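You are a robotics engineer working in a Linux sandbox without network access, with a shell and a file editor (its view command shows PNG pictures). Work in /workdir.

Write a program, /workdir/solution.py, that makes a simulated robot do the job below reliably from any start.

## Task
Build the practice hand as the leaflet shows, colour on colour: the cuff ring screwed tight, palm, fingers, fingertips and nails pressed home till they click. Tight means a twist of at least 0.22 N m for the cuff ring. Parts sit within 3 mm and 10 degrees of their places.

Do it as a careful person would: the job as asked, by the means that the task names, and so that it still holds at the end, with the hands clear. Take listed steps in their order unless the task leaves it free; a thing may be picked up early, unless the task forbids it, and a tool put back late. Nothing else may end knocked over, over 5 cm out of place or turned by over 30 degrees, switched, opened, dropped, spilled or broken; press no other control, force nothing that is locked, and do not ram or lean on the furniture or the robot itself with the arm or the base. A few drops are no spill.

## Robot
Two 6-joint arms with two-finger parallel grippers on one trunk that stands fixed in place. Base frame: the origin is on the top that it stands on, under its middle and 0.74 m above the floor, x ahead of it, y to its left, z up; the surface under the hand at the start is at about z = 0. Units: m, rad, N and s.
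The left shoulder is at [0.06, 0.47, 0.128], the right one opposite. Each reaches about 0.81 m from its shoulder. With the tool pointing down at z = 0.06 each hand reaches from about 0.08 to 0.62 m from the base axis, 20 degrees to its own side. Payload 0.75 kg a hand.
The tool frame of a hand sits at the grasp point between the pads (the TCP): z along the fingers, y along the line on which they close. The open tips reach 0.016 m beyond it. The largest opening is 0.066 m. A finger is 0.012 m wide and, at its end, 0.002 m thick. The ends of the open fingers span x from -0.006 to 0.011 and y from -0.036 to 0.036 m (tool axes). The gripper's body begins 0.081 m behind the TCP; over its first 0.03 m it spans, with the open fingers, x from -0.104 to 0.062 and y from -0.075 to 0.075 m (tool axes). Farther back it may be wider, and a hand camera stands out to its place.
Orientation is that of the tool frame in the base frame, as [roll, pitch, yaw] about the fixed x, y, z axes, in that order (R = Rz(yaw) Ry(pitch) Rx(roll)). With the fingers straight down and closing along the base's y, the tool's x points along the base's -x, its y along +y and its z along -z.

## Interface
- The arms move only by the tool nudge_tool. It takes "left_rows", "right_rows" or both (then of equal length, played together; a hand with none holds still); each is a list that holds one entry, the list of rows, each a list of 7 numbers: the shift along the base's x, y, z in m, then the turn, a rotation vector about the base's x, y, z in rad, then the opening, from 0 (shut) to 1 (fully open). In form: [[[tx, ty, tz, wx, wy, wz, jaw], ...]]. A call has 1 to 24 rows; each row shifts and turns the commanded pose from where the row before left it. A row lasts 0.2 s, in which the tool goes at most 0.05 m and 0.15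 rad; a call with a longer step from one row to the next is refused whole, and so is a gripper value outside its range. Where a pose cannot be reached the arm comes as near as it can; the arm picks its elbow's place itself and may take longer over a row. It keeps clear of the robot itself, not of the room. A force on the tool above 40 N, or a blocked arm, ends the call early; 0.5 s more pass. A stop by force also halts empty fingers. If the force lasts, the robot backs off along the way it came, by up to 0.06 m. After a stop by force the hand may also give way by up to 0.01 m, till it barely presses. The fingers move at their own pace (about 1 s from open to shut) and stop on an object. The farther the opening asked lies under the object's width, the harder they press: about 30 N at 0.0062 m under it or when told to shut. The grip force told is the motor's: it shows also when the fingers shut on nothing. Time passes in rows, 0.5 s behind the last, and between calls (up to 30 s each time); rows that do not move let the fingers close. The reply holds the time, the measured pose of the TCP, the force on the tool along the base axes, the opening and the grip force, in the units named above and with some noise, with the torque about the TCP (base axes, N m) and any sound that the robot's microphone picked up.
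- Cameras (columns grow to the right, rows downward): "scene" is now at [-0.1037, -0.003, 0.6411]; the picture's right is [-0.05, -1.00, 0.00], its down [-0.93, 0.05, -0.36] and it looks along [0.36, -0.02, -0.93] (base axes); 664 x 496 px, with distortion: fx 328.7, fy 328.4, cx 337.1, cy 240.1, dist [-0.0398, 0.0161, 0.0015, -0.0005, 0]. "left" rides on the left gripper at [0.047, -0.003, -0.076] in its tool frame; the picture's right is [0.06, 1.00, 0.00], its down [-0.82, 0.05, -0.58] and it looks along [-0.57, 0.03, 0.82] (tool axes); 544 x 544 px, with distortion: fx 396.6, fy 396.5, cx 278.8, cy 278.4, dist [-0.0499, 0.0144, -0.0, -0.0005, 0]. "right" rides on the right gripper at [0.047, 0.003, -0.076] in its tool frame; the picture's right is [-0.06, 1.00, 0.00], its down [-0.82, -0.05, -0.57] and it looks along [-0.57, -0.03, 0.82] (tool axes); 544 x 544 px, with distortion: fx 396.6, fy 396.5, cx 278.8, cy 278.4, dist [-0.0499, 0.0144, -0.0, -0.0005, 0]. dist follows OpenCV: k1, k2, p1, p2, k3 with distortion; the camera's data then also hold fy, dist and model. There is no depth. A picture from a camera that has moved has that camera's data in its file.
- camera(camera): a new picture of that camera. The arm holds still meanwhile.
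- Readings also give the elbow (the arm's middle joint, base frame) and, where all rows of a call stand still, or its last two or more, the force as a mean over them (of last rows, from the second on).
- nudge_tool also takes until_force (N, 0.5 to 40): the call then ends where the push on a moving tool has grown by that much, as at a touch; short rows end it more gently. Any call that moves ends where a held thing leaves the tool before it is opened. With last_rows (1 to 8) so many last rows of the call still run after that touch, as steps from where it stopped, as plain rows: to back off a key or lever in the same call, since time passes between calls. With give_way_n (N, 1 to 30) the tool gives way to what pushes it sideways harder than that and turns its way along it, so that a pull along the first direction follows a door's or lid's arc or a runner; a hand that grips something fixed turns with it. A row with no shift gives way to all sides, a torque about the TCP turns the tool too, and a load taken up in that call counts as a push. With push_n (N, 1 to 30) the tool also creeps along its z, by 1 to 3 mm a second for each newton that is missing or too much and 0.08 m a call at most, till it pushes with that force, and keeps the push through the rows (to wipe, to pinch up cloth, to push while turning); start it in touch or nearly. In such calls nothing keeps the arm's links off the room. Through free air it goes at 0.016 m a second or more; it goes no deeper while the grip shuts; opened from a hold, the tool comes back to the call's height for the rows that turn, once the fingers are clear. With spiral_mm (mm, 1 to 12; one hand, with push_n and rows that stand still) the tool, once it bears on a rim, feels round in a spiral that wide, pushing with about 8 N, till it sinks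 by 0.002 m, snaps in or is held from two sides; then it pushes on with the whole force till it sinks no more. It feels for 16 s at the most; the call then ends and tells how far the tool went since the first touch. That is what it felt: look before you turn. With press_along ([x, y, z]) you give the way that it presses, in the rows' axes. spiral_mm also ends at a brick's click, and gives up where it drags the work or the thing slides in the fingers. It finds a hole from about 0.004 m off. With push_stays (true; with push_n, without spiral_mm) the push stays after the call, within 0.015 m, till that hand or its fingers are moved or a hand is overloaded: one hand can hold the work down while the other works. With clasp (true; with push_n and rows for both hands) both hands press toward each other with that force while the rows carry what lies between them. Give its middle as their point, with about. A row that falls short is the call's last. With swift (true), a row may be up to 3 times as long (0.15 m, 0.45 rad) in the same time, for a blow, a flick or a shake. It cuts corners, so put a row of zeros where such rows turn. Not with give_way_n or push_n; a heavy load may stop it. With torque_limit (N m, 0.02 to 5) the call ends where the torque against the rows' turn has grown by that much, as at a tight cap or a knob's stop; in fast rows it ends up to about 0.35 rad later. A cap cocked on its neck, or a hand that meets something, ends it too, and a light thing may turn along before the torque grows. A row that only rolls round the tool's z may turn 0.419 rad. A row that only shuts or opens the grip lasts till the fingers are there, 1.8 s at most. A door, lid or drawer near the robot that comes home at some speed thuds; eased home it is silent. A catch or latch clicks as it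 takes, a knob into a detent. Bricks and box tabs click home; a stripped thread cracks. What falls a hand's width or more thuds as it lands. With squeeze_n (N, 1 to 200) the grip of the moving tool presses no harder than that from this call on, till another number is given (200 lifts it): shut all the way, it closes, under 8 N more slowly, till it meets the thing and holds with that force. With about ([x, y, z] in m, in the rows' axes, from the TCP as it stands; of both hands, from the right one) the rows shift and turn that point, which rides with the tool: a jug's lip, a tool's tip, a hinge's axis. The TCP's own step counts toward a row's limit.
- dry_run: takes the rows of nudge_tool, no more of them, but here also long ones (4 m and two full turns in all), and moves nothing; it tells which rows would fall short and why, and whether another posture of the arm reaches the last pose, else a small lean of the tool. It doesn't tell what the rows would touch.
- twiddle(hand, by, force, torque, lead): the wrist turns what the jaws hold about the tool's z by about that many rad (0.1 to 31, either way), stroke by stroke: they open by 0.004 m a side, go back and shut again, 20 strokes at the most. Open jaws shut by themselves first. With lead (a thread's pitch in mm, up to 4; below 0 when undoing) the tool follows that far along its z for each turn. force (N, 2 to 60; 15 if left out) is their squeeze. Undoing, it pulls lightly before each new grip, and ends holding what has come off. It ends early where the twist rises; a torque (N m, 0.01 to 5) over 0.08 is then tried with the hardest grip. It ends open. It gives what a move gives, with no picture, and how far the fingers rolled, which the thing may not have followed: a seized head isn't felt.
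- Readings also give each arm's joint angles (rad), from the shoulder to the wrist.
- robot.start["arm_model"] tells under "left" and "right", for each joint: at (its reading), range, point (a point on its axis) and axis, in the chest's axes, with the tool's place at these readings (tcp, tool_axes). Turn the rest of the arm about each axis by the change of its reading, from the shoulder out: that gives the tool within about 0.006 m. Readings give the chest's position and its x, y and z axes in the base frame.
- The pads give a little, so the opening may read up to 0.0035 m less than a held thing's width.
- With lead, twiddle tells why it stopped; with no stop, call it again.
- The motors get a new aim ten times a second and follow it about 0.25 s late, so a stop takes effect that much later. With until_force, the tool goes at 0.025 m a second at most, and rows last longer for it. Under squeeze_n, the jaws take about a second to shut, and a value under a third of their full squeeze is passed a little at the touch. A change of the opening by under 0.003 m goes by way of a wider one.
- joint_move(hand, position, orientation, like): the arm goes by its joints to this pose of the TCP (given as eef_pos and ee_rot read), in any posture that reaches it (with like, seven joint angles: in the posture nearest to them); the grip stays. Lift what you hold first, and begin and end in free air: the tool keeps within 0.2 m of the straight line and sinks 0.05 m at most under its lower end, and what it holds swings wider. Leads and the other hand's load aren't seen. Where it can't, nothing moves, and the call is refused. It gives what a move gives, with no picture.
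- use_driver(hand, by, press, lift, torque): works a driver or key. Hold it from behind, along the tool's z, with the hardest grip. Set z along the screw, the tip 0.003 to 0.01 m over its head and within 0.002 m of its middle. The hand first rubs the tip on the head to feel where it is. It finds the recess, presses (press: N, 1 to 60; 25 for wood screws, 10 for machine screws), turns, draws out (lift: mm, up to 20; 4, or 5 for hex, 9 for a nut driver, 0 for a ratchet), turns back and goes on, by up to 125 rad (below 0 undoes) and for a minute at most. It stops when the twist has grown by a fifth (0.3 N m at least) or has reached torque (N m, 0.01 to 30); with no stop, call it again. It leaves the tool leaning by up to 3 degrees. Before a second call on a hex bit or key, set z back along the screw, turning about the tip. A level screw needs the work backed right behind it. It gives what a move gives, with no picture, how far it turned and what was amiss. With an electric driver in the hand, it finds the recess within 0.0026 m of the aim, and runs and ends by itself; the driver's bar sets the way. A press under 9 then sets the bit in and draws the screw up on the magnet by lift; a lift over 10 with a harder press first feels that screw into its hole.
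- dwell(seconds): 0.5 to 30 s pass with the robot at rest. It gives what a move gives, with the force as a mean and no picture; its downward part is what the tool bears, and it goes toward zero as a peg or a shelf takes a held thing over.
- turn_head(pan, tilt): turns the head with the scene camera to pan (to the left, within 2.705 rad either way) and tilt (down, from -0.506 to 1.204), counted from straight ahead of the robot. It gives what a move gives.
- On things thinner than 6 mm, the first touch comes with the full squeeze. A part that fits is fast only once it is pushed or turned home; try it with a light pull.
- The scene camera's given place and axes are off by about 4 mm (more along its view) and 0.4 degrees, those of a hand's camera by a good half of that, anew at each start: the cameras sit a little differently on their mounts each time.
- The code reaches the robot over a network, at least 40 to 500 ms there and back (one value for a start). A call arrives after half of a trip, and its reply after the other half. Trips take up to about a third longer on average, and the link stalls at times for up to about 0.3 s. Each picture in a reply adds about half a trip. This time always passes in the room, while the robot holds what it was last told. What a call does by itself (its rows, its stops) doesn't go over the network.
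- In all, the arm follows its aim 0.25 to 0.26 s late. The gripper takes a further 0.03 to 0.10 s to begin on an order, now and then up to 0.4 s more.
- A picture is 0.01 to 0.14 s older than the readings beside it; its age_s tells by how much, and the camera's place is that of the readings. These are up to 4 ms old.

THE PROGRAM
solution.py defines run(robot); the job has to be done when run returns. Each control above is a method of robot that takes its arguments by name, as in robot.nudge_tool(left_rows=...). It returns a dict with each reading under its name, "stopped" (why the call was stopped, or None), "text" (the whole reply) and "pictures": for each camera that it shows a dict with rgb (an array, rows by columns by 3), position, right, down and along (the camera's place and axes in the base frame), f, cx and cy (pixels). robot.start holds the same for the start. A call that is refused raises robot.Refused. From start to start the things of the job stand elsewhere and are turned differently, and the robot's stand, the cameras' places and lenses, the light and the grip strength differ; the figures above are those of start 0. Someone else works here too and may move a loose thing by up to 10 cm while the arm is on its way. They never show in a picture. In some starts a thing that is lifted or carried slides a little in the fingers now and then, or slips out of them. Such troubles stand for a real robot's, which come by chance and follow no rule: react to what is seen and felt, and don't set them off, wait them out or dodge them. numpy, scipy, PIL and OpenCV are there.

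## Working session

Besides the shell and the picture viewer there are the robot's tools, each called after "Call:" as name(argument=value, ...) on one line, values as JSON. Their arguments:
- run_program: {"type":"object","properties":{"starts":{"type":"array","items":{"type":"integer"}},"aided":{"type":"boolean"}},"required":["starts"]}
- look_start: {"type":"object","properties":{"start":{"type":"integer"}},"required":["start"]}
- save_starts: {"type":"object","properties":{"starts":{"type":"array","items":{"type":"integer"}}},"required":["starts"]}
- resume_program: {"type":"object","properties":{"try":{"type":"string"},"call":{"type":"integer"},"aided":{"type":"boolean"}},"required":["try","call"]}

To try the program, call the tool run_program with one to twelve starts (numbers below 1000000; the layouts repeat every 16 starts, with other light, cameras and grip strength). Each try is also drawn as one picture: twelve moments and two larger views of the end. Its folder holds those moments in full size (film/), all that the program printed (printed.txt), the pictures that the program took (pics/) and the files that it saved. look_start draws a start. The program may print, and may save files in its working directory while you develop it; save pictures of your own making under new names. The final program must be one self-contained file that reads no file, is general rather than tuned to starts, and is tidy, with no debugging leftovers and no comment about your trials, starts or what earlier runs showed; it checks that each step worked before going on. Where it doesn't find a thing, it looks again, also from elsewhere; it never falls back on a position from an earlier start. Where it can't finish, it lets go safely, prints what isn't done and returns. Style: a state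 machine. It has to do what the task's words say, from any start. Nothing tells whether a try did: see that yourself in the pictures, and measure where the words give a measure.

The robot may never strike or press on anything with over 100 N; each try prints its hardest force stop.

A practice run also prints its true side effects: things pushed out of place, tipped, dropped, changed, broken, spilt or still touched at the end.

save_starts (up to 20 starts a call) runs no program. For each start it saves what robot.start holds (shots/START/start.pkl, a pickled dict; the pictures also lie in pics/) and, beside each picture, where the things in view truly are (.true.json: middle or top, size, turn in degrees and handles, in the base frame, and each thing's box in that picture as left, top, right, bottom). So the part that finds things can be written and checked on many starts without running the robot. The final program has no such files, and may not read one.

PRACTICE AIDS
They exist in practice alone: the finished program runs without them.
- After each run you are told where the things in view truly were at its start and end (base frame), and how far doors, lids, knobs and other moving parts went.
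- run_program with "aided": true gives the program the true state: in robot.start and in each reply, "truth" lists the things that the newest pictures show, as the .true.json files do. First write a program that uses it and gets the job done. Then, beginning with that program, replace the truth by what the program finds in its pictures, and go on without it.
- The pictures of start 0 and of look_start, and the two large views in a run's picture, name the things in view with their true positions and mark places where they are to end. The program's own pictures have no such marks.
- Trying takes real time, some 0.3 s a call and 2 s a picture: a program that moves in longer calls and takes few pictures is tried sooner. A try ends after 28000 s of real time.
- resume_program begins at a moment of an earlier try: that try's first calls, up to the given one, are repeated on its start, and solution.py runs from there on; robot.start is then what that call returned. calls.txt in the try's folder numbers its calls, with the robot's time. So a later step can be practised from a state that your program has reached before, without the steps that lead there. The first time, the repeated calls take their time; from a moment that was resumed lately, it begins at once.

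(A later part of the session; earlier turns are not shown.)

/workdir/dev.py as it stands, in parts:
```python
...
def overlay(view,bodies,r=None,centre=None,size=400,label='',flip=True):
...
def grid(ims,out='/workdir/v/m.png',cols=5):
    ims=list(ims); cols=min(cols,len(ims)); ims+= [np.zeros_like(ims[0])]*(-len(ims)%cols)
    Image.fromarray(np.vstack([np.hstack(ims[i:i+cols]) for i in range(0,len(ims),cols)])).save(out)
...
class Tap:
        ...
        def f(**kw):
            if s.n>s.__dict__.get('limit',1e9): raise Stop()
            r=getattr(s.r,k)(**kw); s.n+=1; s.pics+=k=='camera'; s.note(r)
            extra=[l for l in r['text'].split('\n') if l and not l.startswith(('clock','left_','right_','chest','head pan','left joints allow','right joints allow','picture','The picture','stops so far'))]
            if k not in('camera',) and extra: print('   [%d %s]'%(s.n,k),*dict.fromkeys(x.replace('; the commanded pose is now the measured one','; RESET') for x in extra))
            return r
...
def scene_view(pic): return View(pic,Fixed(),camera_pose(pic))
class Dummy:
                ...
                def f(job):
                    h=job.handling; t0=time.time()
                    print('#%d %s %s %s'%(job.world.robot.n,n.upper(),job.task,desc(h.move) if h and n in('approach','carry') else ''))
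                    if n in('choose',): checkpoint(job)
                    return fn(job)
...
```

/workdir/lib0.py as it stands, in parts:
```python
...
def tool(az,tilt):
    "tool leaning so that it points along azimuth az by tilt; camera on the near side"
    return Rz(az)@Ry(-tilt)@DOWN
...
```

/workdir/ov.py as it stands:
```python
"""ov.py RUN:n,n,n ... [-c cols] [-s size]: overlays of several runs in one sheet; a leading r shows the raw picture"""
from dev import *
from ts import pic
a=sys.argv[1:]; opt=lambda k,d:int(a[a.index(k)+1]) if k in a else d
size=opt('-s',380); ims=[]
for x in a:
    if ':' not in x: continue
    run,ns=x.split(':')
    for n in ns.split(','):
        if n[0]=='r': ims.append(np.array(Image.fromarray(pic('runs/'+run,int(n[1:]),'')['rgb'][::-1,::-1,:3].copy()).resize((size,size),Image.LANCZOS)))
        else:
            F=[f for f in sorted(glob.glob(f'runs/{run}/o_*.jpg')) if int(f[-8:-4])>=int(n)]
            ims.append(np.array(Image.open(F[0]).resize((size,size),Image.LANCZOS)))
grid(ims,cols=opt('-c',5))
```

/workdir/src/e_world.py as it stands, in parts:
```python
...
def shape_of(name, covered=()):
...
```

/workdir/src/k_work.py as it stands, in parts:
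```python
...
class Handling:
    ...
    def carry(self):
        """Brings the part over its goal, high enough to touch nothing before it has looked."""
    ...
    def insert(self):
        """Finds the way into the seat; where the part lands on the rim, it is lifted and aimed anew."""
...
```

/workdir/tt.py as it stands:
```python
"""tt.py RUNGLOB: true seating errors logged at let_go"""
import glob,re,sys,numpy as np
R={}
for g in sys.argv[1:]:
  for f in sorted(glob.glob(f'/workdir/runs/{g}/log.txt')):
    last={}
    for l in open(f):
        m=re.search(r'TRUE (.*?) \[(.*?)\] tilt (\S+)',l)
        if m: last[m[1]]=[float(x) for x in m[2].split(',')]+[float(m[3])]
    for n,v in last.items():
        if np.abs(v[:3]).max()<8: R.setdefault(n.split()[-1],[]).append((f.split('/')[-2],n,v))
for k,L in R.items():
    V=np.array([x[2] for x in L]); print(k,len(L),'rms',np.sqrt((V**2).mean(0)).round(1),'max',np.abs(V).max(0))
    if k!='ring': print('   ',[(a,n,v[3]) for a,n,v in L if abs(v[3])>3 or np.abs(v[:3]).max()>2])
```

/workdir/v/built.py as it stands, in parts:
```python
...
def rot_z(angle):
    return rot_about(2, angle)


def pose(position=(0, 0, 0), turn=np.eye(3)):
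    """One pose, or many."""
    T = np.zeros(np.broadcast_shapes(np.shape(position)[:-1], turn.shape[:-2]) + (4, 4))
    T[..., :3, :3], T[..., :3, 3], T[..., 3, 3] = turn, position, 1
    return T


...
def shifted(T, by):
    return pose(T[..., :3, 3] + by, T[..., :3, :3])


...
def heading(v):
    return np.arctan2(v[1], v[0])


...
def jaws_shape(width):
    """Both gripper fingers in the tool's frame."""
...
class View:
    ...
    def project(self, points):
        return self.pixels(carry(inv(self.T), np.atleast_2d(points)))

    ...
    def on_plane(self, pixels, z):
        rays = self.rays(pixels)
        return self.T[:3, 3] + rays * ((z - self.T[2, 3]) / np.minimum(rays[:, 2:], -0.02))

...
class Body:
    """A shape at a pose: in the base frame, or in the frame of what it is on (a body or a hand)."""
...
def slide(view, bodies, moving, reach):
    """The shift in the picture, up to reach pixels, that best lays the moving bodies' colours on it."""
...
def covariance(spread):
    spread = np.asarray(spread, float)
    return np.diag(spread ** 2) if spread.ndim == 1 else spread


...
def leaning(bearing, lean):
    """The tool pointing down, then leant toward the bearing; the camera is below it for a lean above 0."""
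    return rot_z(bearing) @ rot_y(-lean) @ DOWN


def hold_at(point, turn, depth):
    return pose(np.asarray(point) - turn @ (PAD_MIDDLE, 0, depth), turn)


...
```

```bash
cd /workdir && python3 lg.py 046_start1020 139 190 -v | cut -c1-170 | head -60; python3 ov.py 046_start1020:160,176,180,310 046_start1022:523,546,550,552 -c 4
```

```text
  look 139 r ok |wrist m0.88 n336 d[-0.3,-0.6,-0.1,0.3,0.1,-0.3]
    let_go TRUE wrist [0,0,0,0] tilt 0
#139 CHOOSE the wrist
#139 APPROACH the ring r 6.2 L0 b20
  look 142 r ok |ring m0.76 n335 d[0.3,0.8,1.5,0.2,-0.2,0.2]
  look 142 r ok |ring m0.74 n343 d[0,0,0.1,0,0,0.3]
#142 GRASP the ring
  look 144 r ok |ring m0.77 n410 d[1.3,0.8,0.9,0.1,-0.2,0.7]
    settle 147 [0.7,0.5,0.3]
    grip 148 w56.6 f33
  look 151 r ok |ring m0.73 n464 d[0.5,0.1,0.5,0,0,0.1]
    lift True in hand [-0.1,-0.1,-1,0.1,0,0.1] w56.6
#151 CARRY the ring r 6.2 L0 b20
  look 153 r ok |ring m0.73 n464 d[0,0,0,0,0,0.1]
  look 153 r ok |ring m0.73 n459 d[0,0,0,0,0,0.1] |base m0.92 n112 d[0.3,-1.3,-0.8,-0.3,0,0.1]
#153 PUT the ring
  look 155 r ok |ring m0.76 n457 d[0,0,0,0,0,0]
  look 155 r ok |ring m0.76 n470 d[0,0,0,0,0,-0.1] |base m0.92 n126 d[-0.1,-0.2,0.2,0,0,0.1]
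    settle 158 [0.2,-0.4,0.2]
    lower 167 off [-0.1,-0.8,22.2,0,0,-0.1] F [0,-10,23] w56.2
    draw_out 174 off [-0.1,-0.2,64.5,0,0.1,-0.2] F [0,1,-3] w56.2
  look 176 r FAIL |ring m0.17 n466 d[0,0,0,0,0,0]
the ring: the ring is not where it was
#176 RECOVER the ring
    grip 177 w56.2 f32
    draw_out 178 off [1,0.4,69.1,0.3,-0.3,0] F [0,-1,0] w56.2
#178 CARRY the ring r 11.7 L0 b20 ->(0.33,-0.27)
  SLID 180 ring [3.9,-0.2,-2.6,1.4,26.4,-1]
  look 180 r ok |ring m0.76 n405 d[0,0,0,0,-0.1,-0.1]
  look 182 r ok |ring m0.75 n404 d[0,0,0,0,0,0.1]
#182 PUT the ring
    lower 185 off [4,0.5,3,0.3,-1.2,-0.2] F [-3,-3,14] w56.2
#185 LET_GO the ring
  look 190 r ok |ring m0.78 n389 d[-0.2,0.3,0.6,0.1,-0.1,0.1]
    let_go TRUE ring [63,243,-19,-135] tilt 0
#190 CHOOSE the ring
#190 APPROACH the ring r 5.5 L0 b220
```

View /workdir/v/m.png

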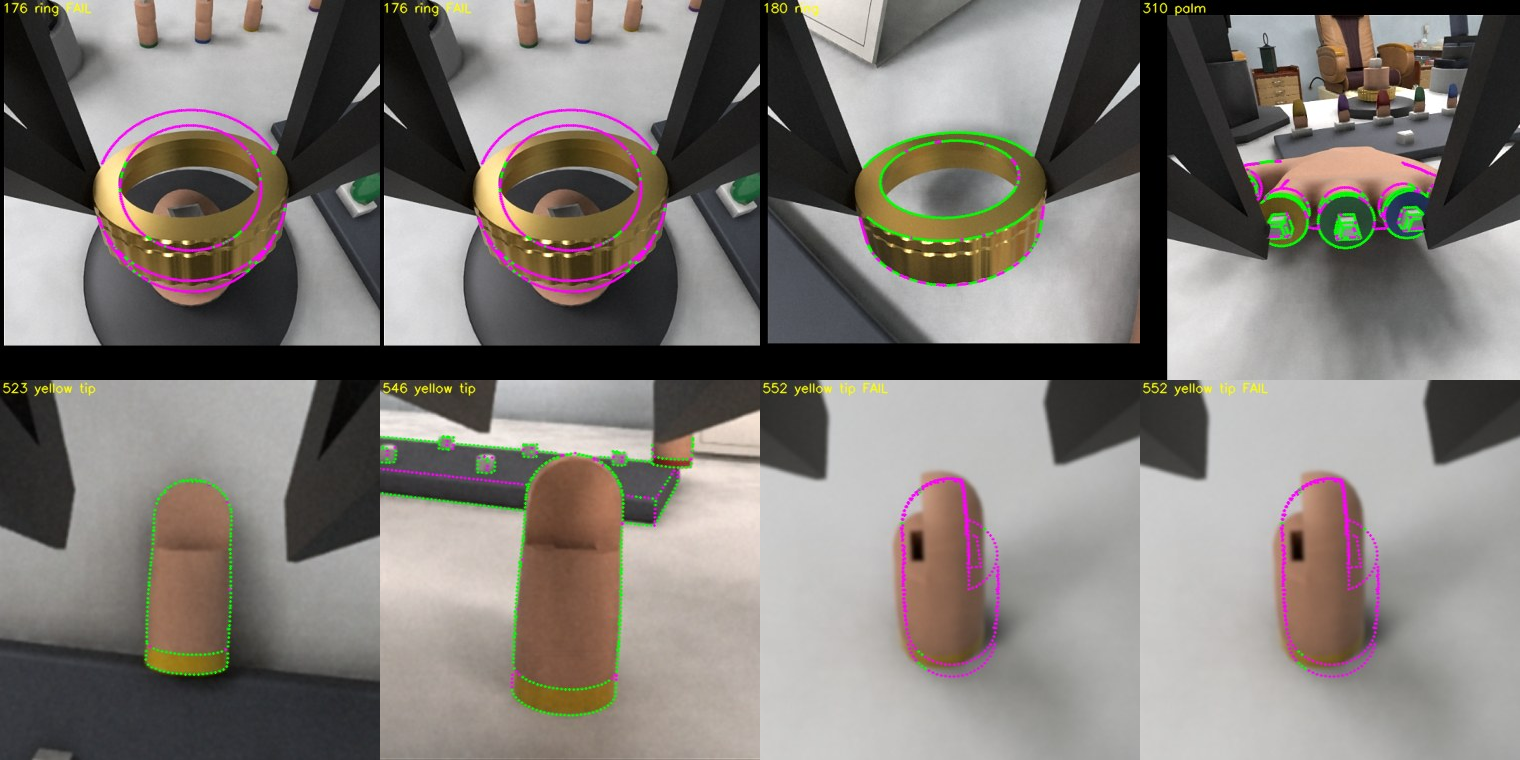

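```bash
cd /workdir && python3 tt.py '046*'; cat src/c_see.py | sed -n 1,315p
```

```text
wrist 10 rms [0.5 0.4 0.  0.5 0. ] max [1. 1. 0. 1. 0.]
    []
ring 10 rms [  0.    0.    4.  107.9   0. ] max [  0.   0.   4. 178.   0.]
palm 10 rms [0.8 1.4 0.  0.7 0. ] max [1. 2. 0. 1. 0.]
    []
finger 39 rms [1.1 0.6 0.  0.8 0. ] max [2. 1. 0. 1. 0.]
    []
tip 39 rms [1.1 0.7 1.  1.1 0. ] max [2. 1. 1. 3. 0.]
    []
nail 38 rms [1.  0.9 0.8 1.4 1.1] max [2. 2. 1. 3. 2.]
    []
# ---------------------------------------------------------------- pictures

# For each stuff: hue (degrees in the log-colour plane), its tolerance, least and most
# colourfulness, least and most brightness against the table.
LOOKS = np.array([
    (0, 999, -9, 9, -9, 9),          # any
    (-38, 19, 0.16, 1.15, 0.1, 9),   # skin
    (0, 999, -9, 0.2, 0.33, 9),      # white
    (0, 999, -9, 0.28, -9, 0.6),     # dark
    (0, 999, -9, 0.22, -9, 9),       # metal
    (0, 999, -9, 9, -9, 0.55),       # hole
    (3, 22, 0.36, 9, -9, 9),         # red
    (-78, 18, 0.46, 9, 0.1, 9),      # yellow
    (-150, 38, 0.2, 9, -9, 9),       # green
    (122, 38, 0.24, 9, -9, 9),       # blue
    (54, 28, 0.26, 9, -9, 9),        # purple
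    (-76, 18, 0.3, 9, -9, 9),        # gold
    (0, 999, -9, 0.28, -9, 0.4),     # jaw
], np.float32)
GAMMA = 2.0
CRISP = 0.45            # an edge with less of its contrast within two pixels may be a shadow's
SHAPE_ERROR = np.array([0.00012] * 3 + [0.3 * DEG] * 3 + [1, 1])


def ramp(x, width):
    return np.clip(0.5 + x / width, 0, 1)


def camera_pose(picture):
    axes = np.column_stack([picture[k] for k in ("right", "down", "along")])
    return pose(picture["position"], Rotation.from_matrix(axes).as_matrix())


class View:
    """One picture, white-balanced. Its camera has the pose eye on a carrier."""

    def __init__(self, picture, carrier, eye):
        self.carrier, self.eye = carrier, eye
        self.f = np.array([picture["f"], picture.get("fy", picture["f"])])
        self.centre = np.array([picture["cx"], picture["cy"]])
        self.dist = np.array(picture.get("dist", np.zeros(5)), float)
        rgb = np.asarray(picture["rgb"], np.float32)[..., :3]
        self.size = np.array(rgb.shape[1::-1])
        sample = rgb[::4, ::4].reshape(-1, 3) + 1
        pale = sample[(sample.max(1) < 1.22 * sample.min(1)) & (sample.max(1) < 252)]
        bright = pale[pale.sum(1) >= 0.8 * np.percentile(pale.sum(1), 92)] if len(pale) > 200 else sample
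        self.white = np.median(bright, axis=0)
        self.rgb = cv2.GaussianBlur(rgb * (200 / self.white).astype(np.float32), (0, 0), 0.6)
        self.masks = {}

    @property
    def T(self):
        return self.carrier.T @ self.eye

    def pixels(self, points):
        """Where points in the camera's frame show."""
        x, y = (points[:, :2] / np.maximum(points[:, 2:], 0.01)).T
        k1, k2, p1, p2 = self.dist[:4]
        r = np.minimum(x * x + y * y, 2.0)
        k = 1 + k1 * r + k2 * r * r
        return self.centre + self.f * np.c_[x * k + 2 * p1 * x * y + p2 * (r + 2 * x * x),
                                            y * k + 2 * p2 * x * y + p1 * (r + 2 * y * y)]

    def project(self, points):
        return self.pixels(carry(inv(self.T), np.atleast_2d(points)))

    def rays(self, pixels):
        K = np.array([[self.f[0], 0, self.centre[0]], [0, self.f[1], self.centre[1]], [0, 0, 1]])
        xy = cv2.undistortPoints(np.array(pixels, float).reshape(-1, 1, 2), K, self.dist)[:, 0]
        rays = np.c_[xy, np.ones(len(xy))] @ self.T[:3, :3].T
        return rays / norm(rays)[:, None]

    def on_plane(self, pixels, z):
        rays = self.rays(pixels)
        return self.T[:3, 3] + rays * ((z - self.T[2, 3]) / np.minimum(rays[:, 2:], -0.02))

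    def mask(self, stuff):
        if stuff not in self.masks:
            if "traits" not in self.masks:
                self.masks["traits"] = traits(self.rgb)
            self.masks[stuff] = likeness(self.masks["traits"], LOOKS[stuff])
        return self.masks[stuff]


def traits(rgb):
    logs = np.log(np.maximum(rgb, 0) + 8)
    a, b = logs[..., 0] - logs[..., 1], logs[..., 2] - logs[..., 1]
    return np.degrees(np.arctan2(b, a)), np.hypot(a, b), rgb.mean(-1) / 200


def likeness(seen, look):
    hue, strength, light = seen
    off = np.abs((hue - look[0] + 180) % 360 - 180)
    return (ramp(look[1] - off, 10) * ramp(strength - look[2], 0.12) * ramp(look[3] - strength, 0.15)
            * ramp(light - look[4], 0.12) * ramp(look[5] - light, 0.2))


class Body:
    """A shape at a pose: in the base frame, or in the frame of what it is on (a body or a hand)."""

    def __init__(self, shape, T, on=None):
        self.shape, self.T, self.on = shape, T, on
        self.mute = False
        self.match = self.seen = 0.0

    @property
    def place(self):
        return self.T if self.on is None else self.on.place @ self.T

    @property
    def middle(self):
        return carry(self.place, self.shape.middle)

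    def chain(self):
        return [self] + ([] if self.on is None else self.on.chain())

    def shift(self, step):
        self.T = nudged(self.T, step)


class Drawing:
    """The bodies as the view should show them, painted far to near."""

    def __init__(self, view, bodies):
        clouds, rows, count = [], [], 0
        for b, body in enumerate(bodies):
            s, T = body.shape, inv(view.T) @ body.place
            eye = inv(T)[:3, 3]
            cloud = carry(T, s.points)
            facing = ((eye - s.points[s.start]) * s.normal).sum(1) >= 0
            shown = facing & (np.minimum.reduceat(cloud[:, 2], s.start) > 0.012)
            far = np.abs(s.height - eye[2]) - s.ahead - (s.stuff == JAW)
            rows.append(np.c_[far, s.start + count, s.end + count, s.stuff, s.surface_of + 1000 * b,
                              s.trust * (not body.mute), np.full(len(far), b)][shown])
            clouds.append(cloud)
            count += len(cloud)
        self.cloud = np.concatenate(clouds)
        self.uv = np.clip(view.pixels(self.cloud), -1500, 2000).astype(np.float32)
        rows = np.concatenate(rows)
        rows = np.r_[[[9, 0, 0, ANY, -1, 0, -1]], rows[np.argsort(-rows[:, 0], kind="stable")]]
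        self.stuff, self.surface, self.body = rows[:, [3, 4, 6]].T.astype(int)
        self.trust = rows[:, 5]
        self.ranks = np.zeros(view.size[::-1], np.uint16)
        self.hulls = []
        fixed = np.round(self.uv * 16).astype(np.int32)
        for rank, (start, end) in enumerate(rows[1:, 1:3].astype(int).tolist(), 1):
            hull = cv2.convexHull(self.uv[start:end], returnPoints=False)[:, 0] + start
            cv2.fillConvexPoly(self.ranks, fixed[hull], rank, 8, 4)
            if self.trust[rank] > 0 and len(hull) > 2:
                self.hulls.append((rank, hull))

    def rank_at(self, uv):
        u, v = np.round(uv).astype(int).T
        return self.ranks[np.clip(v, 0, self.ranks.shape[0] - 1), np.clip(u, 0, self.ranks.shape[1] - 1)]

    def edges(self, pitch=3.0):
        """Points along the visible edges, with the stuff on both sides and their outward normals.
        On round outlines these turn smoothly, or the corners drawn would seem to tell of a spin."""
        if not self.hulls:
            return None
        a = np.concatenate([h for _, h in self.hulls])
        sizes = np.array([len(h) for _, h in self.hulls])
        following = np.arange(1, len(a) + 1)
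        following[np.cumsum(sizes) - 1] -= sizes
        b, rank = a[following], np.repeat([r for r, _ in self.hulls], sizes)
        along = (self.uv[b] - self.uv[a]).astype(float)
        length = norm(along) + 1e-9
        way = along / length[:, None]
        bend = way[following] - way
        bend *= ((norm(bend) < 0.35) & (np.abs(np.log(length[following] / length)) < 0.7))[:, None]
        reach = np.cumsum(length)
        at = np.arange(pitch / 2, reach[-1], pitch)
        k = np.searchsorted(reach, at)
        t = (1 - (reach[k] - at) / length[k])[:, None]
        a, b, rank = a[k], b[k], rank[k]
        uv = self.uv[a] + t * along[k]
        normal = (way[k] + (t * bend[k] - (1 - t) * bend[np.argsort(following)[k]]) / 2)[:, ::-1] * (1, -1)
        inner, outer = self.rank_at(uv - 1.2 * normal), self.rank_at(uv + 1.6 * normal)
        keep = ((self.surface[inner] == self.surface[rank]) & (outer < rank)
                & (self.surface[outer] != self.surface[rank])
                & (self.stuff[self.rank_at(uv + 5 * normal)] != JAW)
                & (uv > 6).all(1) & (uv < np.array(self.ranks.shape[::-1]) - 7).all(1))
        a, b, t, rank, outer = a[keep], b[keep], t[keep], rank[keep], outer[keep]
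        return dict(uv=uv[keep], normal=normal[keep], point=self.cloud[a] * (1 - t) + self.cloud[b] * t,
                    inside=self.stuff[rank], outside=self.stuff[outer], trust=self.trust[rank],
                    body=self.body[rank])


def find_edges(view, edges, reach):
    """How far along its normal each edge point truly shows (pixels), and how sure that is."""
    steps = np.arange(-reach - 3, reach + 3.1, 0.5, dtype=np.float32)
    line = edges["uv"][:, None] + steps[None, :, None] * edges["normal"][:, None]
    side = edges["normal"][:, None, ::-1] * (1, -1)
    colours = sum(cv2.remap(view.rgb, (line + k * side).astype(np.float32), None, cv2.INTER_LINEAR,
                            borderMode=cv2.BORDER_REPLICATE) for k in (-1, 0, 1)) / 3
    n = len(steps)
    light = (np.maximum(colours, 0) / 200) ** GAMMA
    slope = norm(light[:, 7:n - 3] - light[:, 3:n - 7])
    contrast = norm(colours[:, 7:n - 3] - colours[:, 3:n - 7])[:, 1:-1]
    seen = traits(colours)
    inner = likeness(seen, LOOKS[edges["inside"]].T[..., None])
    outer = likeness(seen, LOOKS[edges["outside"]].T[..., None])
    unknown = ((edges["outside"] == ANY) & np.isin(edges["inside"], (SKIN, DARK, GOLD)))[:, None]
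    outer = np.where(unknown, 1 - 0.7 * inner, outer)
    mid, before, after = slope[:, 1:-1], slope[:, :-2], slope[:, 2:]
    fits = (0.08 + 0.92 * np.maximum(inner[:, 2:n - 10], inner[:, :n - 12])) \
        * (0.08 + 0.92 * np.maximum(outer[:, 10:n - 2], outer[:, 12:]))
    crisp = contrast / (norm(colours[:, 12:] - colours[:, :n - 12]) + 1)
    fits *= np.where((edges["inside"] == DARK)[:, None], ramp(crisp - CRISP, 0.15), 1)
    score = (mid >= before) * (mid > after) * contrast ** 2 / (contrast ** 2 + 18 ** 2) * fits
    best = np.argmax(score * np.exp(-0.7 * (steps[6:-6] / reach) ** 2), axis=1)
    row = np.arange(len(best))
    mid, before, after = mid[row, best], before[row, best], after[row, best]
    offset = steps[6:-6][best] + 0.25 * np.clip((after - before) / (2 * mid - before - after + 1e-6), -1, 1)
    return offset, score[row, best]


def pixel_gradient(view, edges):
    """Pixels along each edge's normal for a metre that its point moves in the camera's frame."""
    X = edges["point"]
    xy = X[:, :2] / X[:, 2:]
    n = edges["normal"] * view.f / X[:, 2:] * (1 + 2 * view.dist[0] * (xy ** 2).sum(1, keepdims=True))
    return np.c_[n, -(n * xy).sum(1)]


def sway_of(loose, points, moved):
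    """How frames at the points shift and turn as the loose things do; moved says which thing carries which."""
    J = np.zeros((len(points), 6, 6 * len(loose)))
    for k, thing in enumerate(loose):
        place, part = thing.place, J[..., 6 * k:6 * k + 6]
        axes = place[:3, :3] @ thing.T[:3, :3].T
        part[:, :3, :3] = part[:, 3:, 3:] = axes
        part[:, :3, 3:] = np.cross(axes.T, points[:, None] - place[:3, 3]).transpose(0, 2, 1)
        part *= moved[k][:, None, None]
    return J


def fit(view, bodies, loose, prior, reaches, starts=None):
    """Moves the loose things till the bodies' edges lie on the picture's. The first of them carries
    the camera; prior is their joint covariance. Gives the whole step and the new covariance.
    Each body may show a little stouter or more askew than drawn: that says nothing of its pose."""
    starts = starts or [thing.T for thing in loose]
    shown, size = [k for k, body in enumerate(bodies) if not body.mute], 6 * len(loose)
    moves = np.array([[thing in bodies[k].chain() for k in shown] for thing in loose], float)
    moves[0] -= 1
    H = H0 = np.eye(size + 8 * len(shown))
    H0[:size, :size] = np.linalg.inv(prior)
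    for body in bodies:
        body.match = body.seen = 0.0
    for reach in reaches:
        edges = Drawing(view, bodies).edges()
        if edges is None or len(edges["uv"]) < 8:
            break
        offset, score = find_edges(view, edges, reach)
        g, owner = pixel_gradient(view, edges) @ view.T[:3, :3].T, np.searchsorted(shown, edges["body"])
        middles, skin = np.array([bodies[k].middle for k in shown]), edges["inside"] == SKIN
        stout = (edges["outside"] != edges["inside"]) * np.hypot(0.25, np.where(skin, 0.15, 0.04) * MM * norm(g))
        J = np.zeros((len(g), len(shown), 8))
        J[np.arange(len(g)), owner] = np.c_[g, np.cross(carry(view.T, edges["point"]) - middles[owner], g),
                                            stout * skin, stout * ~skin]
        J = J.reshape(len(g), -1)
        M = np.c_[np.pad(sway_of(loose, middles, moves), ((0, 0), (0, 2), (0, 0))).reshape(-1, size),
                  np.diag(np.tile(SHAPE_ERROR, len(shown)))]
        pull = H0[:, :size] @ np.concatenate([gap(T0, thing.T) for T0, thing in zip(starts, loose)])
        left = offset
        for width in np.array([0.8, 0.5, 0.3, 0.3]) * reach:
            w = score * edges["trust"] / (1 + (left / width) ** 2) ** 2
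            H = H0 + M.T @ (J.T @ (J * w[:, None])) @ M
            step = np.linalg.solve(H, pull + M.T @ (J.T @ (w * offset)))
            left = offset - J @ (M @ step)
        for k, thing in enumerate(loose):
            thing.T = nudged(thing.T, step[6 * k:6 * k + 6])
        good = np.minimum(score / 0.4, 1) * np.exp(-0.5 * (left / 0.8) ** 2)
        plain = edges["trust"] * np.where(edges["inside"] == edges["outside"], 0.25, 1)
        for k in shown:
            rows = edges["body"] == k
            bodies[k].seen = plain[rows].sum()
            bodies[k].match = (good * plain)[rows].sum() / (bodies[k].seen + 1e-6)
    return np.concatenate([gap(thing.T, T0) for T0, thing in zip(starts, loose)]), np.linalg.inv(H)[:size, :size]


def coverage(view, bodies, body, stuff):
    """The share of the body's drawn stuff that has this colour in the picture."""
    drawing = Drawing(view, bodies)
    drawn = ((drawing.body == bodies.index(body)) & (drawing.stuff == stuff))[drawing.ranks]
    return view.mask(stuff)[drawn].sum() / (drawn.sum() + 20)


def slide(view, bodies, moving, reach):
    """The shift in the picture, up to reach pixels, that best lays the moving bodies' colours on it."""
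    drawing = Drawing(view, bodies)
    stuff = drawing.stuff[drawing.ranks]
    shown = np.array([not b.mute and b in moving for b in bodies] + [False])[drawing.body][drawing.ranks]
    if shown.sum() < 20:
        return np.zeros(2), 0.0
    x, y, w, h = cv2.boundingRect(cv2.dilate(shown.astype(np.uint8), np.ones((13, 13), np.uint8)))
    stuff, shown = stuff[y:y + h, x:x + w], shown[y:y + h, x:x + w]
    total, full = 0.0, 1e-6
    for kind in np.unique(stuff[shown]):
        if kind in (ANY, METAL, HOLE) or kind == WHITE and SKIN in stuff[shown]:
            continue
        inside = ((stuff == kind) & shown).astype(np.uint8)
        around = cv2.dilate(inside, np.ones((11, 11), np.uint8)) * (stuff != kind) * (stuff != JAW)
        core = cv2.erode(inside, np.ones((15, 15), np.uint8))
        weight = 3.0 if RED <= kind <= PURPLE else 1.0 if kind != DARK else 0.5
        pattern = weight * (inside - 0.8 * core - 0.6 * around).astype(np.float32)
        seen = cv2.copyMakeBorder(view.mask(kind), reach, reach, reach, reach, cv2.BORDER_REPLICATE)
        total = total + cv2.matchTemplate(seen[y:y + h + 2 * reach, x:x + w + 2 * reach], pattern, cv2.TM_CCORR)
        full += pattern[pattern > 0].sum()
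    if np.isscalar(total):
        return np.zeros(2), 0.0
    steps = np.arange(-reach, reach + 1) / reach
    score = total / full - 0.12 * (steps[:, None] ** 2 + steps ** 2)
    v, u = np.unravel_index(np.argmax(score), score.shape)
    return np.array([u - reach, v - reach], float), total[v, u] / full
```

```bash
cd /workdir && cat > /tmp/s1.py <<'E'
import sys; sys.path.insert(0,'/workdir')
from dev import *
def load(f):
    d=json.load(open(f[:-3]+'json')); d['rgb']=np.array(Image.open(f)); return d
R='runs/045_start1017/pics/'; name='green finger'; ims=[]
def scan(v,T0,around=[]):
    best=None; rows=[]
    for s in range(-21,22,3):
        b=Body(shape_of(name),T0@pose(turn=rot_z(s*DEG)))
        fit(v,around+[b],[v.carrier,b],covariance([1e-6]*6+[.001,.001,.001,DEG,DEG,3*DEG]),(4,3,2,2))
        rows.append((s,round(heading((inv(T0)@b.T)[:3,0])/DEG,1),round(float(b.match),2)))
    return rows
for n in (308,310):
    v=scene_view(load(R+f'{n}_left.png')); t=Body(shape_of(name),pose([.003,.111,0],rot_z(-86*DEG)))
    sh,sc=slide(v,[t],[t],70); p=carry(t.T,t.shape.middle); t.T=shifted(t.T,v.on_plane(v.project(p)+sh,p[2])[0]-p)
    fit(v,[t],[v.carrier,t],covariance([1e-6]*6+[.008,.008,.008,.05,.05,.02]),(9,6,4,3,2,2))
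    print(n,t.match,heading(t.T[:3,0])/DEG,'rel cam',heading((inv(t.T)@v.T)[:3,3])/DEG); print(scan(v,t.T)); ims.append(overlay(v,[t],r=60,centre=v.project(t.middle+.015*UP)[0]))
for n in (318,320,322):
    v=scene_view(load(R+f'{n}_left.png')); res=[]
    eye=pose([.047,-.003,-.076],np.array([[.06,1,0],[-.82,.05,-.58],[-.57,.03,.82]]).T); tool=v.T@inv(eye); tool[:3,:3]=Rotation.from_matrix(tool[:3,:3]).as_matrix()
    jaws=Body(jaws_shape(.0175),tool); jaws.mute=True
    for lean in (0,12,24,35):
      for b in range(0,360,20):
        t=Body(shape_of(name),tool@inv(hold_at([0,0,.018],leaning(b*DEG,lean*DEG),.008)))
        fit(v,[jaws,t],[v.carrier,t],covariance([1e-6]*6+[.003,.003,.003,.08,.08,.1]),(14,9,6,4,3,2,2)); res.append((t.match,lean,b,t.T))
    m,lean,b,T=max(res,key=lambda r:r[0]); t.T=T
    print(n,m,lean,b,'heading',heading(T[:3,0])/DEG,'rel cam',heading((inv(T)@v.T)[:3,3])/DEG); print(scan(v,T,[jaws])); ims.append(overlay(v,[jaws,t],r=70,centre=v.project(carry(T,[0,0,.045]))[0]))
grid(ims,cols=5)
E
python3 /tmp/s1.py 2>&1 | sed 's/np.float64//g'
```

```text
308 0.8080230114920166 -85.31054636602327 rel cam -174.04125521510585
[(-21, (-20.9), 0.71), (-18, (-17.4), 0.72), (-15, (-13.1), 0.72), (-12, (-9.3), 0.73), (-9, (-4.0), 0.77), (-6, (-0.9), 0.79), (-3, (1.5), 0.82), (0, (3.0), 0.82), (3, (3.8), 0.83), (6, (5.0), 0.84), (9, (5.5), 0.83), (12, (6.2), 0.83), (15, (8.1), 0.81), (18, (14.1), 0.76), (21, (18.2), 0.74)]
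310 0.789135819853682 -85.50003618786731 rel cam -173.513100865422
[(-21, (-19.7), 0.69), (-18, (-16.7), 0.7), (-15, (-13.5), 0.71), (-12, (-10.0), 0.72), (-9, (-4.3), 0.74), (-6, (-0.9), 0.78), (-3, (2.3), 0.8), (0, (3.7), 0.8), (3, (4.2), 0.81), (6, (4.7), 0.81), (9, (5.8), 0.81), (12, (7.5), 0.79), (15, (9.4), 0.77), (18, (14.7), 0.74), (21, (16.9), 0.72)]
318 0.6430121095555503 12 0 heading -81.27874588774345 rel cam -177.83501619760966
[(-21, (-20.9), 0.53), (-18, (-17.8), 0.52), (-15, (-14.5), 0.53), (-12, (-10.6), 0.56), (-9, (-6.3), 0.58), (-6, (-2.2), 0.62), (-3, (-0.6), 0.66), (0, (-0.1), 0.64), (3, (0.5), 0.64), (6, (1.5), 0.63), (9, (3.3), 0.6), (12, (11.5), 0.54), (15, (14.1), 0.54), (18, (17.2), 0.53), (21, (20.0), 0.53)]
320 0.5680829467578189 24 0 heading 17.2841956039568 rel cam -177.82979987807863
[(-21, (-20.9), 0.48), (-18, (-17.9), 0.48), (-15, (-14.5), 0.48), (-12, (-10.4), 0.5), (-9, (-5.2), 0.54), (-6, (-2.0), 0.55), (-3, (-0.8), 0.56), (0, (-0.0), 0.58), (3, (0.6), 0.56), (6, (2.8), 0.54), (9, (6.3), 0.53), (12, (11.7), 0.5), (15, (14.7), 0.51), (18, (16.3), 0.5), (21, (19.8), 0.5)]
322 0.5962697631795824 24 0 heading 16.859583450777592 rel cam -177.47470998474606
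[(-21, (-20.4), 0.49), (-18, (-18.4), 0.49), (-15, (-14.9), 0.51), (-12, (-11.1), 0.5), (-9, (-4.0), 0.57), (-6, (-2.1), 0.59), (-3, (-1.1), 0.56), (0, (0.2), 0.6), (3, (1.0), 0.59), (6, (2.7), 0.58), (9, (5.1), 0.55), (12, (11.1), 0.51), (15, (14.3), 0.52), (18, (16.6), 0.51), (21, (19.9), 0.49)]
```

View /workdir/v/m.png

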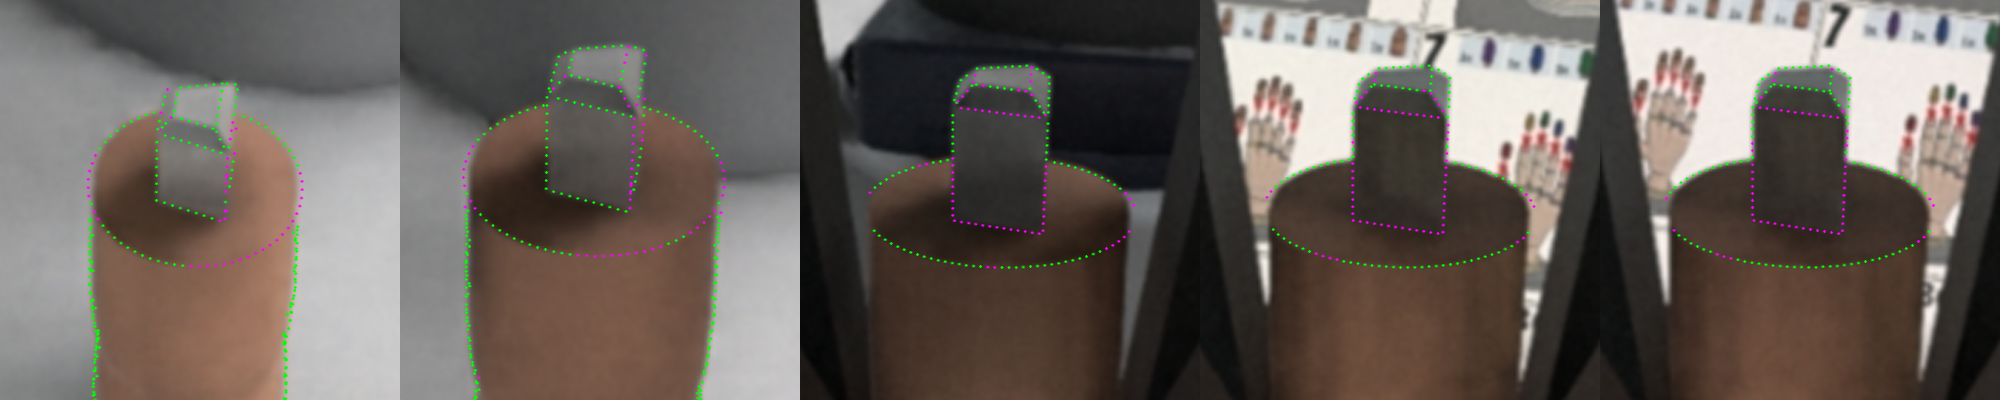

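```bash
cd /workdir && for r in runs/04[036]_*; do echo -n "${r#runs/}: "; grep -E "^(the |finding)" $r/log.txt | sed -E 's/^the ([a-z ]+): the [a-z ]+ is not where it was/\1 lost/; s/the (left|right) arm was stopped: stopped in row [0-9]+ \(\w+ hand\): //; s/the held thing left the tool.*/SLIP/; s/the force on the tool.*/FORCE/' | cut -c1-45 | tr '\n' ';'; echo; done; cat src/j_survey.py
```

```text
040_start16: the purple nail: SLIP;the purple nail: the left arm is at the end o;the blue nail: SLIP;
040_start17: ring lost;the yellow nail: no hand can bring it to its ;the yellow nail: no hand can bring it to its ;the yellow nail: no hand can bring it to its ;the yellow nail: no hand can bring it to its ;the yellow nail: no hand can bring it to its ;
040_start19: the ring: FORCE;ring lost;the ring: FORCE;the ring: FORCE;the ring: FORCE;the ring: FORCE;the ring: FORCE;the ring: FORCE;ring lost;the ring: FORCE;the ring: FORCE;the ring: FORCE;the ring: FORCE;the ring: FORCE;
040_start21: 
040_start23: ring lost;the palm: the palm does not go in;green finger lost;the green nail: SLIP;the red nail: SLIP;the red nail: no hand can bring it to its pla;the red nail: no hand can bring it to its pla;the red nail: no hand can bring it to its pla;the red nail: no hand can bring it to its pla;the red nail: no hand can bring it to its pla;
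040_start25: ring lost;the palm: the palm does not go in;the palm: the palm does not go in;the palm: the palm does not go in;the palm: the palm does not go in;the palm: the palm does not go in;the palm: the palm does not go in;palm lost;
040_start27: the purple tip: the left arm finds no free wa;the purple tip: the left arm finds no free wa;
040_start29: base lost;base lost;base lost;the ring: SLIP;the green finger: the green finger does not g;the blue finger: the blue finger does not go ;the red tip: the red tip does not go in;the blue tip: the left arm would meet the rob;the green tip: the green tip does not go in;
043_start18: 
043_start20: blue tip lost;blue tip lost;
043_start22: 
043_start24: 
043_start26: ring lost;green finger lost;the red finger: the left arm finds no free wa;purple tip lost;purple nail lost;purple nail lost;purple nail lost;blue nail lost;blue nail lost;purple nail lost;the purple nail: SLIP;
043_start28: 
043_start31: the wrist: SLIP;
043_start33: nail board lost;purple nail lost;the green nail: no hand can bring it to its p;blue nail lost;blue nail lost;blue nail lost;blue nail lost;blue nail lost;
043_start35: 
043_start46: yellow tip lost;yellow tip lost;nail board lost;the purple nail: the purple nail is stuck;purple nail lost;the yellow nail: the right arm would meet the;the yellow nail: the right arm would meet the;the yellow nail: the right arm would meet the;the yellow nail: the right arm would meet the;the yellow nail: the right arm would meet the;the yellow nail: the right arm would meet the;the yellow nail: the right arm would meet the;the yellow nail: the right arm would meet the;the yellow nail: the right arm would meet the;the yellow nail: the right arm would meet the;the yellow nail: the right arm would meet the;the yellow nail: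 the right arm would meet the;the red nail: FORCE;the red nail: FORCE;the red nail: FORCE;red nail lost;red nail lost;the yellow nail: the right arm would meet the;the yellow nail: the right arm would meet the;
046_start1009: 
046_start1010: 
046_start1011: 
046_start1012: 
046_start1017: 
046_start1018: 
046_start1019: 
046_start1020: ring lost;the palm: SLIP;
046_start1021: blue finger lost;the yellow tip: the yellow tip does not go in;the yellow tip: FORCE;the yellow nail: the yellow nail is stuck;the yellow nail: the yellow nail is stuck;
046_start1022: yellow tip lost;
# ---------------------------------------------------------------- surveying the table

SURE = 0.75             # the score from which a part counts as recognised
ROUGHLY = np.array([0.011, 0.011, 0.0002, 0.15 * DEG, 0.15 * DEG, 3 * DEG])
IN_SLOT = np.array([0.0003, 0.0003, 0.0002, 1.5 * DEG, 1 * DEG, 2 * DEG])


def laid(T, z):
    """T stood upright at this height."""
    return pose([T[0, 3], T[1, 3], z], rot_z(heading(T[:3, 0])))


def resting_spread(T):
    return STANDING if tilt_of(T) < 0.2 else LYING


class Survey:
    """The scene camera shows where something stands; a hand's camera then tells what it is."""

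    def __init__(self, world):
        self.world, self.glances = world, []

    def missing(self, but=()):
        return [name for name in PARTS if name not in self.world.things and kind_of(name) not in but]

    def glance(self, point, distance, shun=(), **options):
        """A close look, from another side than the last looks at that spot."""
        before = [bearing for spot, bearing in self.glances if norm(spot - point) < 0.025][-2:]
        view = look_at(self.world, point, distance, shun=[*before, *shun], **options)
        self.glances.append((point, heading(view.T[:3, 2])))
        return view

    def overview(self):
        """The scene camera's picture, with the arms out of its way."""
        for arm in sorted(self.world.arms, key=lambda arm: -abs(arm.T[1, 3])):
            park(self.world, arm)
        return self.world.head.picture()

    def run(self, doubted=()):
        """Things may be moved meanwhile, so it goes on till a new overview shows nothing new."""
        if self.world.table is None:
            self.lay_out()
        for again in range(4):
            scene = self.overview()
            if self.check(scene, () if again else doubted) and not self.missing():
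                break
            self.find_nails()
            self.follow_up(lambda: self.blobs(scene))
            if again == 1:
                self.search_hand()
            if again == 2:
                self.sweep()
        self.blobs(scene)

    def lay_out(self):
        """Finds the boards, the leaflet and the base. Both arms then agree with the scene camera on the base."""
        world = self.world
        seen = self.place_boards(self.overview(), ROUGHLY)
        found = self.find_base(seen)
        scene = self.overview()
        if not found or norm(self.slabs(scene)["base"][:3, 3] - seen[:3, 3]) > 0.007:
            world.forget(world["base"])
            for arm in world.arms:
                arm.unlearn()
            raise Trouble("the base is not where the scene camera showed it")
        world.head.T = shifted(world.head.T, world["base"].place[:3, 3] - seen[:3, 3])
        self.place_boards(scene, STANDING)
        slots = carry(world["nail board"].place, [slot_of(k)[:3, 3] for k in range(5)])
        self.follow_up(lambda: [blob for blob in self.blobs(scene) if blob.size > 0.04
                                or norm(slots - blob.point).min() > 0.03], ("nail",))
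        self.align(scene)
        self.find_nails()

    def place_boards(self, scene, spread):
        T, score = find_leaflet(scene)
        if score > 0.5:
            self.world.put("leaflet", T, spread)
        slabs = self.slabs(scene)
        for name in ("nail board", "finger board"):
            self.world.put(name, slabs[name], spread)
        self.blobs(scene)
        return slabs["base"]

    def slabs(self, scene):
        first, second, base = (T for T, _ in find_slabs(scene, self.world))
        return dict(zip(("nail board", "finger board", "base"), (*tell_boards(scene, (first, second)), base)))

    def align(self, scene):
        """Corrects the scene camera by the things now known, and notes how far the table surely reaches."""
        world = self.world
        bodies = [Body(thing.shape, thing.place) for thing in world.things.values() if thing.name in PARTS + ["base"]]
        fit(scene, bodies, [world.head], covariance([0.005] * 3 + [0.5 * DEG] * 3), (5, 4, 3, 2, 2))
        self.place_boards(scene, STANDING / 2)
        corners = [point for thing in world.things.values() for point in carry(thing.place, thing.shape.points)
                   if point[2] < 0.015] + [arm.shoulder + (0.1, 0, 0) for arm in world.arms]
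        world.table = cv2.convexHull(np.array(corners, np.float32)[:, :2].copy())

    def check(self, scene, doubted):
        """Looks again at whatever does not seem to be where it was. True if nothing has moved."""
        world, slabs, calm = self.world, self.slabs(scene), True
        moved = [name for name, T in slabs.items() if norm(T[:3, 3] - world[name].place[:3, 3]) > 0.012]
        for name in set(moved) - {"base"}:
            world.put(name, slabs[name], ROUGHLY)
        self.blobs(scene)
        if ("base" in moved or world["base"] in doubted) and not self.confirm(world["base"]):
            if not self.find_base(pose(slabs["base"][:3, 3], world["base"].place[:3, :3])):
                raise Trouble("the base is not to be seen")
            return False
        things = list(world.things.values())
        drawing, colourful = Drawing(scene, things), traits(scene.rgb)[1] > 0.16
        owner = np.where(np.isin(drawing.stuff, (WHITE, ANY)), -1, drawing.body)[drawing.ranks]
        for k, thing in enumerate(things):
            faded = (owner == k).sum() > 20 and colourful[owner == k].mean() < 0.4
            if thing.name in PARTS and thing in world.things.values() and not world.is_fast(thing):
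                if (faded or thing in doubted) and not self.confirm(thing):
                    world.forget(thing)
                    calm = False
        return calm

    def confirm(self, thing):
        """Whether a close look shows the thing at about its place."""
        world = self.world
        for _ in range(3):
            view = self.glance(thing.middle, viewing_distance(thing), leave_out=world.riders(thing))
            world.belief.loosen(thing.chain()[-1], STANDING / 2)
            if thing.on is world["nail board"] and not world.look(view, [thing.on]):
                continue
            if recheck(world, view, thing, STANDING)[0] and (thing.kind == "nail" or thing.match > thing.least_match + 0.08):
                return True
        return False

    def find_base(self, T):
        world = self.world
        found = self.find_turn(world.put("base", T, ROUGHLY * (1, 1, 1, 1, 1, 4)), [[arm] for arm in world.arms], 0)
        world.base_home = world["base"].place[:3, 3]
        return found

    def find_turn(self, thing, arms=(), agreed=1):
        """Looks at an upright thing from one side after another, till two looks agree on how it is turned."""
        world = self.world
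        for chosen in [*arms] + [world.arms] * 4:
            try:
                view = self.glance(thing.middle, viewing_distance(thing), arms=chosen, leave_out=world.riders(thing))
            except Unreachable:
                continue
            world.belief.loosen(thing, STANDING * (0.2, 0.2, 0, 0, 0, 2))
            shows, as_thought = recheck(world, view, thing, STANDING)
            agreed = shows * (agreed * as_thought + 1)
            if agreed == 2:
                return True
        return False

    def blobs(self, view):
        """The colourful patches that nothing known explains. Until they are known they are kept clear of."""
        world = self.world
        blobs = find_blobs(view, [thing for thing in world.things.values() if thing.name in PARTS + ["leaflet"]])
        known = Obstacles([post(0, 0, 0.01, 0, 0.01)] + [block for thing in world.things.values() if thing.name in PARTS
                                                        for block in blocks_of(thing.shape, thing.place)])
        world.strangers = [post(*blob.point[:2], *((0.025, 0, 0.06) if blob.length < 0.075 else (0.07, 0, 0.115)))
                           for blob in blobs if self.missing() or known.room(blob.point[None, None], 0, 0.05)[0] > 0.03]
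        return blobs

    def follow_up(self, blobs_now, but=()):
        """Examines the blobs, the nearest first and each at most twice, till no part is missing."""
        examined = []
        while self.missing(but):
            def effort(blob):
                tries = sum(norm(point - blob.point) < 0.015 for point in examined)
                return tries + min(norm(blob.point - arm.T[:3, 3]) + 0.3 * is_parked(arm) for arm in self.world.arms)

            blob = min(blobs_now(), key=effort, default=None)
            if blob is None or effort(blob) >= 2:
                return
            examined.append(blob.point)
            try:
                self.examine(blob)
            except Unreachable:
                continue

    def examine(self, seen):
        world = self.world
        view = self.glance(seen.point + UP * 0.25 * max(seen.length - 0.05, 0), np.clip(2.2 * seen.length, 0.15, 0.24))
        world.look(view)
        around = world.backdrop(view)
        blobs = [blob for blob in find_blobs(view, [body for body in around if body.shape.stuff[0] != DARK])
                 if norm(blob.point - seen.point) < 0.04 + blob.size]
        for blob in sorted(blobs, key=lambda blob: norm(blob.point - seen.point) - blob.size)[:2]:
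            guess = recognise(world, view, around, blob, self.missing())
            if guess and guess.score > SURE and self.note(view, guess):
                return

    def note(self, view, guess):
        world, upright = self.world, tilt_of(guess.T) < 0.2
        T = laid(guess.T, ground_under(world, guess.T[:3, 3])) if upright else guess.T
        grounds = [ground_under(world, T[:3, 3] + 0.015 * level(a)) for a in SPINS]
        thing = world.put(guess.name, T, resting_spread(T) + np.eye(6)[2] * 0.6 * np.ptp(grounds))
        if not recheck(world, view, thing, resting_spread(T))[0]:
            world.forget(thing)
            return False
        if upright and thing.kind == "tip":
            self.find_turn(thing)
        return True

    def find_nails(self):
        """Looks which nail stands in each slot of the board."""
        world, board = self.world, self.world["nail board"]
        for k in [2, 1, 0, 3, 4] * 2:
            names = [name for name in self.missing() if kind_of(name) == "nail"]
            if not names or any(norm(nail.T[:3, 3] - slot_of(k)[:3, 3]) < 0.01 for nail in world.riders(board)):
                continue
            point, along = carry(board.place @ slot_of(k), (0, 0, 0.015)), heading(board.place[:3, 0])
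            view = self.glance(point, 0.15, shun=(along, along + np.pi))
            around, best = world.backdrop(view), (0.9 * SURE, None, None)
            for name in names:
                for T in slot_of(k) @ pose(turn=rot_z(np.array([0, np.pi]))):
                    nail = Body(shape_of(name, ("tab",)), board.place @ T)
                    shift, _ = slide(view, around + [nail], [nail], 60)
                    moved = shifted(nail.T, view.on_plane(view.project(point) + shift, point[2])[0] - point)
                    guess = try_poses(view, around, name, [moved], nail.shape)[0]
                    score = guess.score - (norm(guess.T[:3, 3] - nail.T[:3, 3]) / 0.04) ** 2
                    best = max(best, (score, name, T), key=lambda entry: entry[0])
            if best[1]:
                nail = world.put(best[1], best[2], IN_SLOT, board)
                world.belief.loosen(board, STANDING / 3)
                if not world.look(view, [nail]):
                    world.forget(nail)

    def search_hand(self):
        """Looks whether a missing part sits at its place on the hand after all."""
        world = self.world
        for name in self.missing():
            parent, T = seat_of(name)
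            if all(map(world.is_seated, earlier_than(name))):
                ghosts, thing = dict(world.ghosts), world.put(name, T, UNCLICKED, world[parent])
                if not self.confirm(thing):
                    world.forget(thing)
                    world.ghosts = ghosts

    def sweep(self):
        """Searches with the hands' cameras where the scene camera does not see."""
        world = self.world
        for y in (0.0, -0.16, -0.32, 0.16, 0.32):
            for x in (0.1, 0.24, 0.38):
                if not self.missing():
                    return
                try:
                    view = self.glance(np.array([x, y, 0.0]), 0.27)
                except Unreachable:
                    continue
                known = [body for body in world.backdrop(view) if body.shape.stuff[0] != DARK]
                blobs = [blob for blob in find_blobs(view, known) if norm(blob.point[:2] - (x, y)) < 0.14]
                self.follow_up(lambda: blobs)


def viewing_distance(thing):
    return np.clip(2.2 * (thing.shape.high - thing.shape.low).max(), 0.14, 0.22)
```

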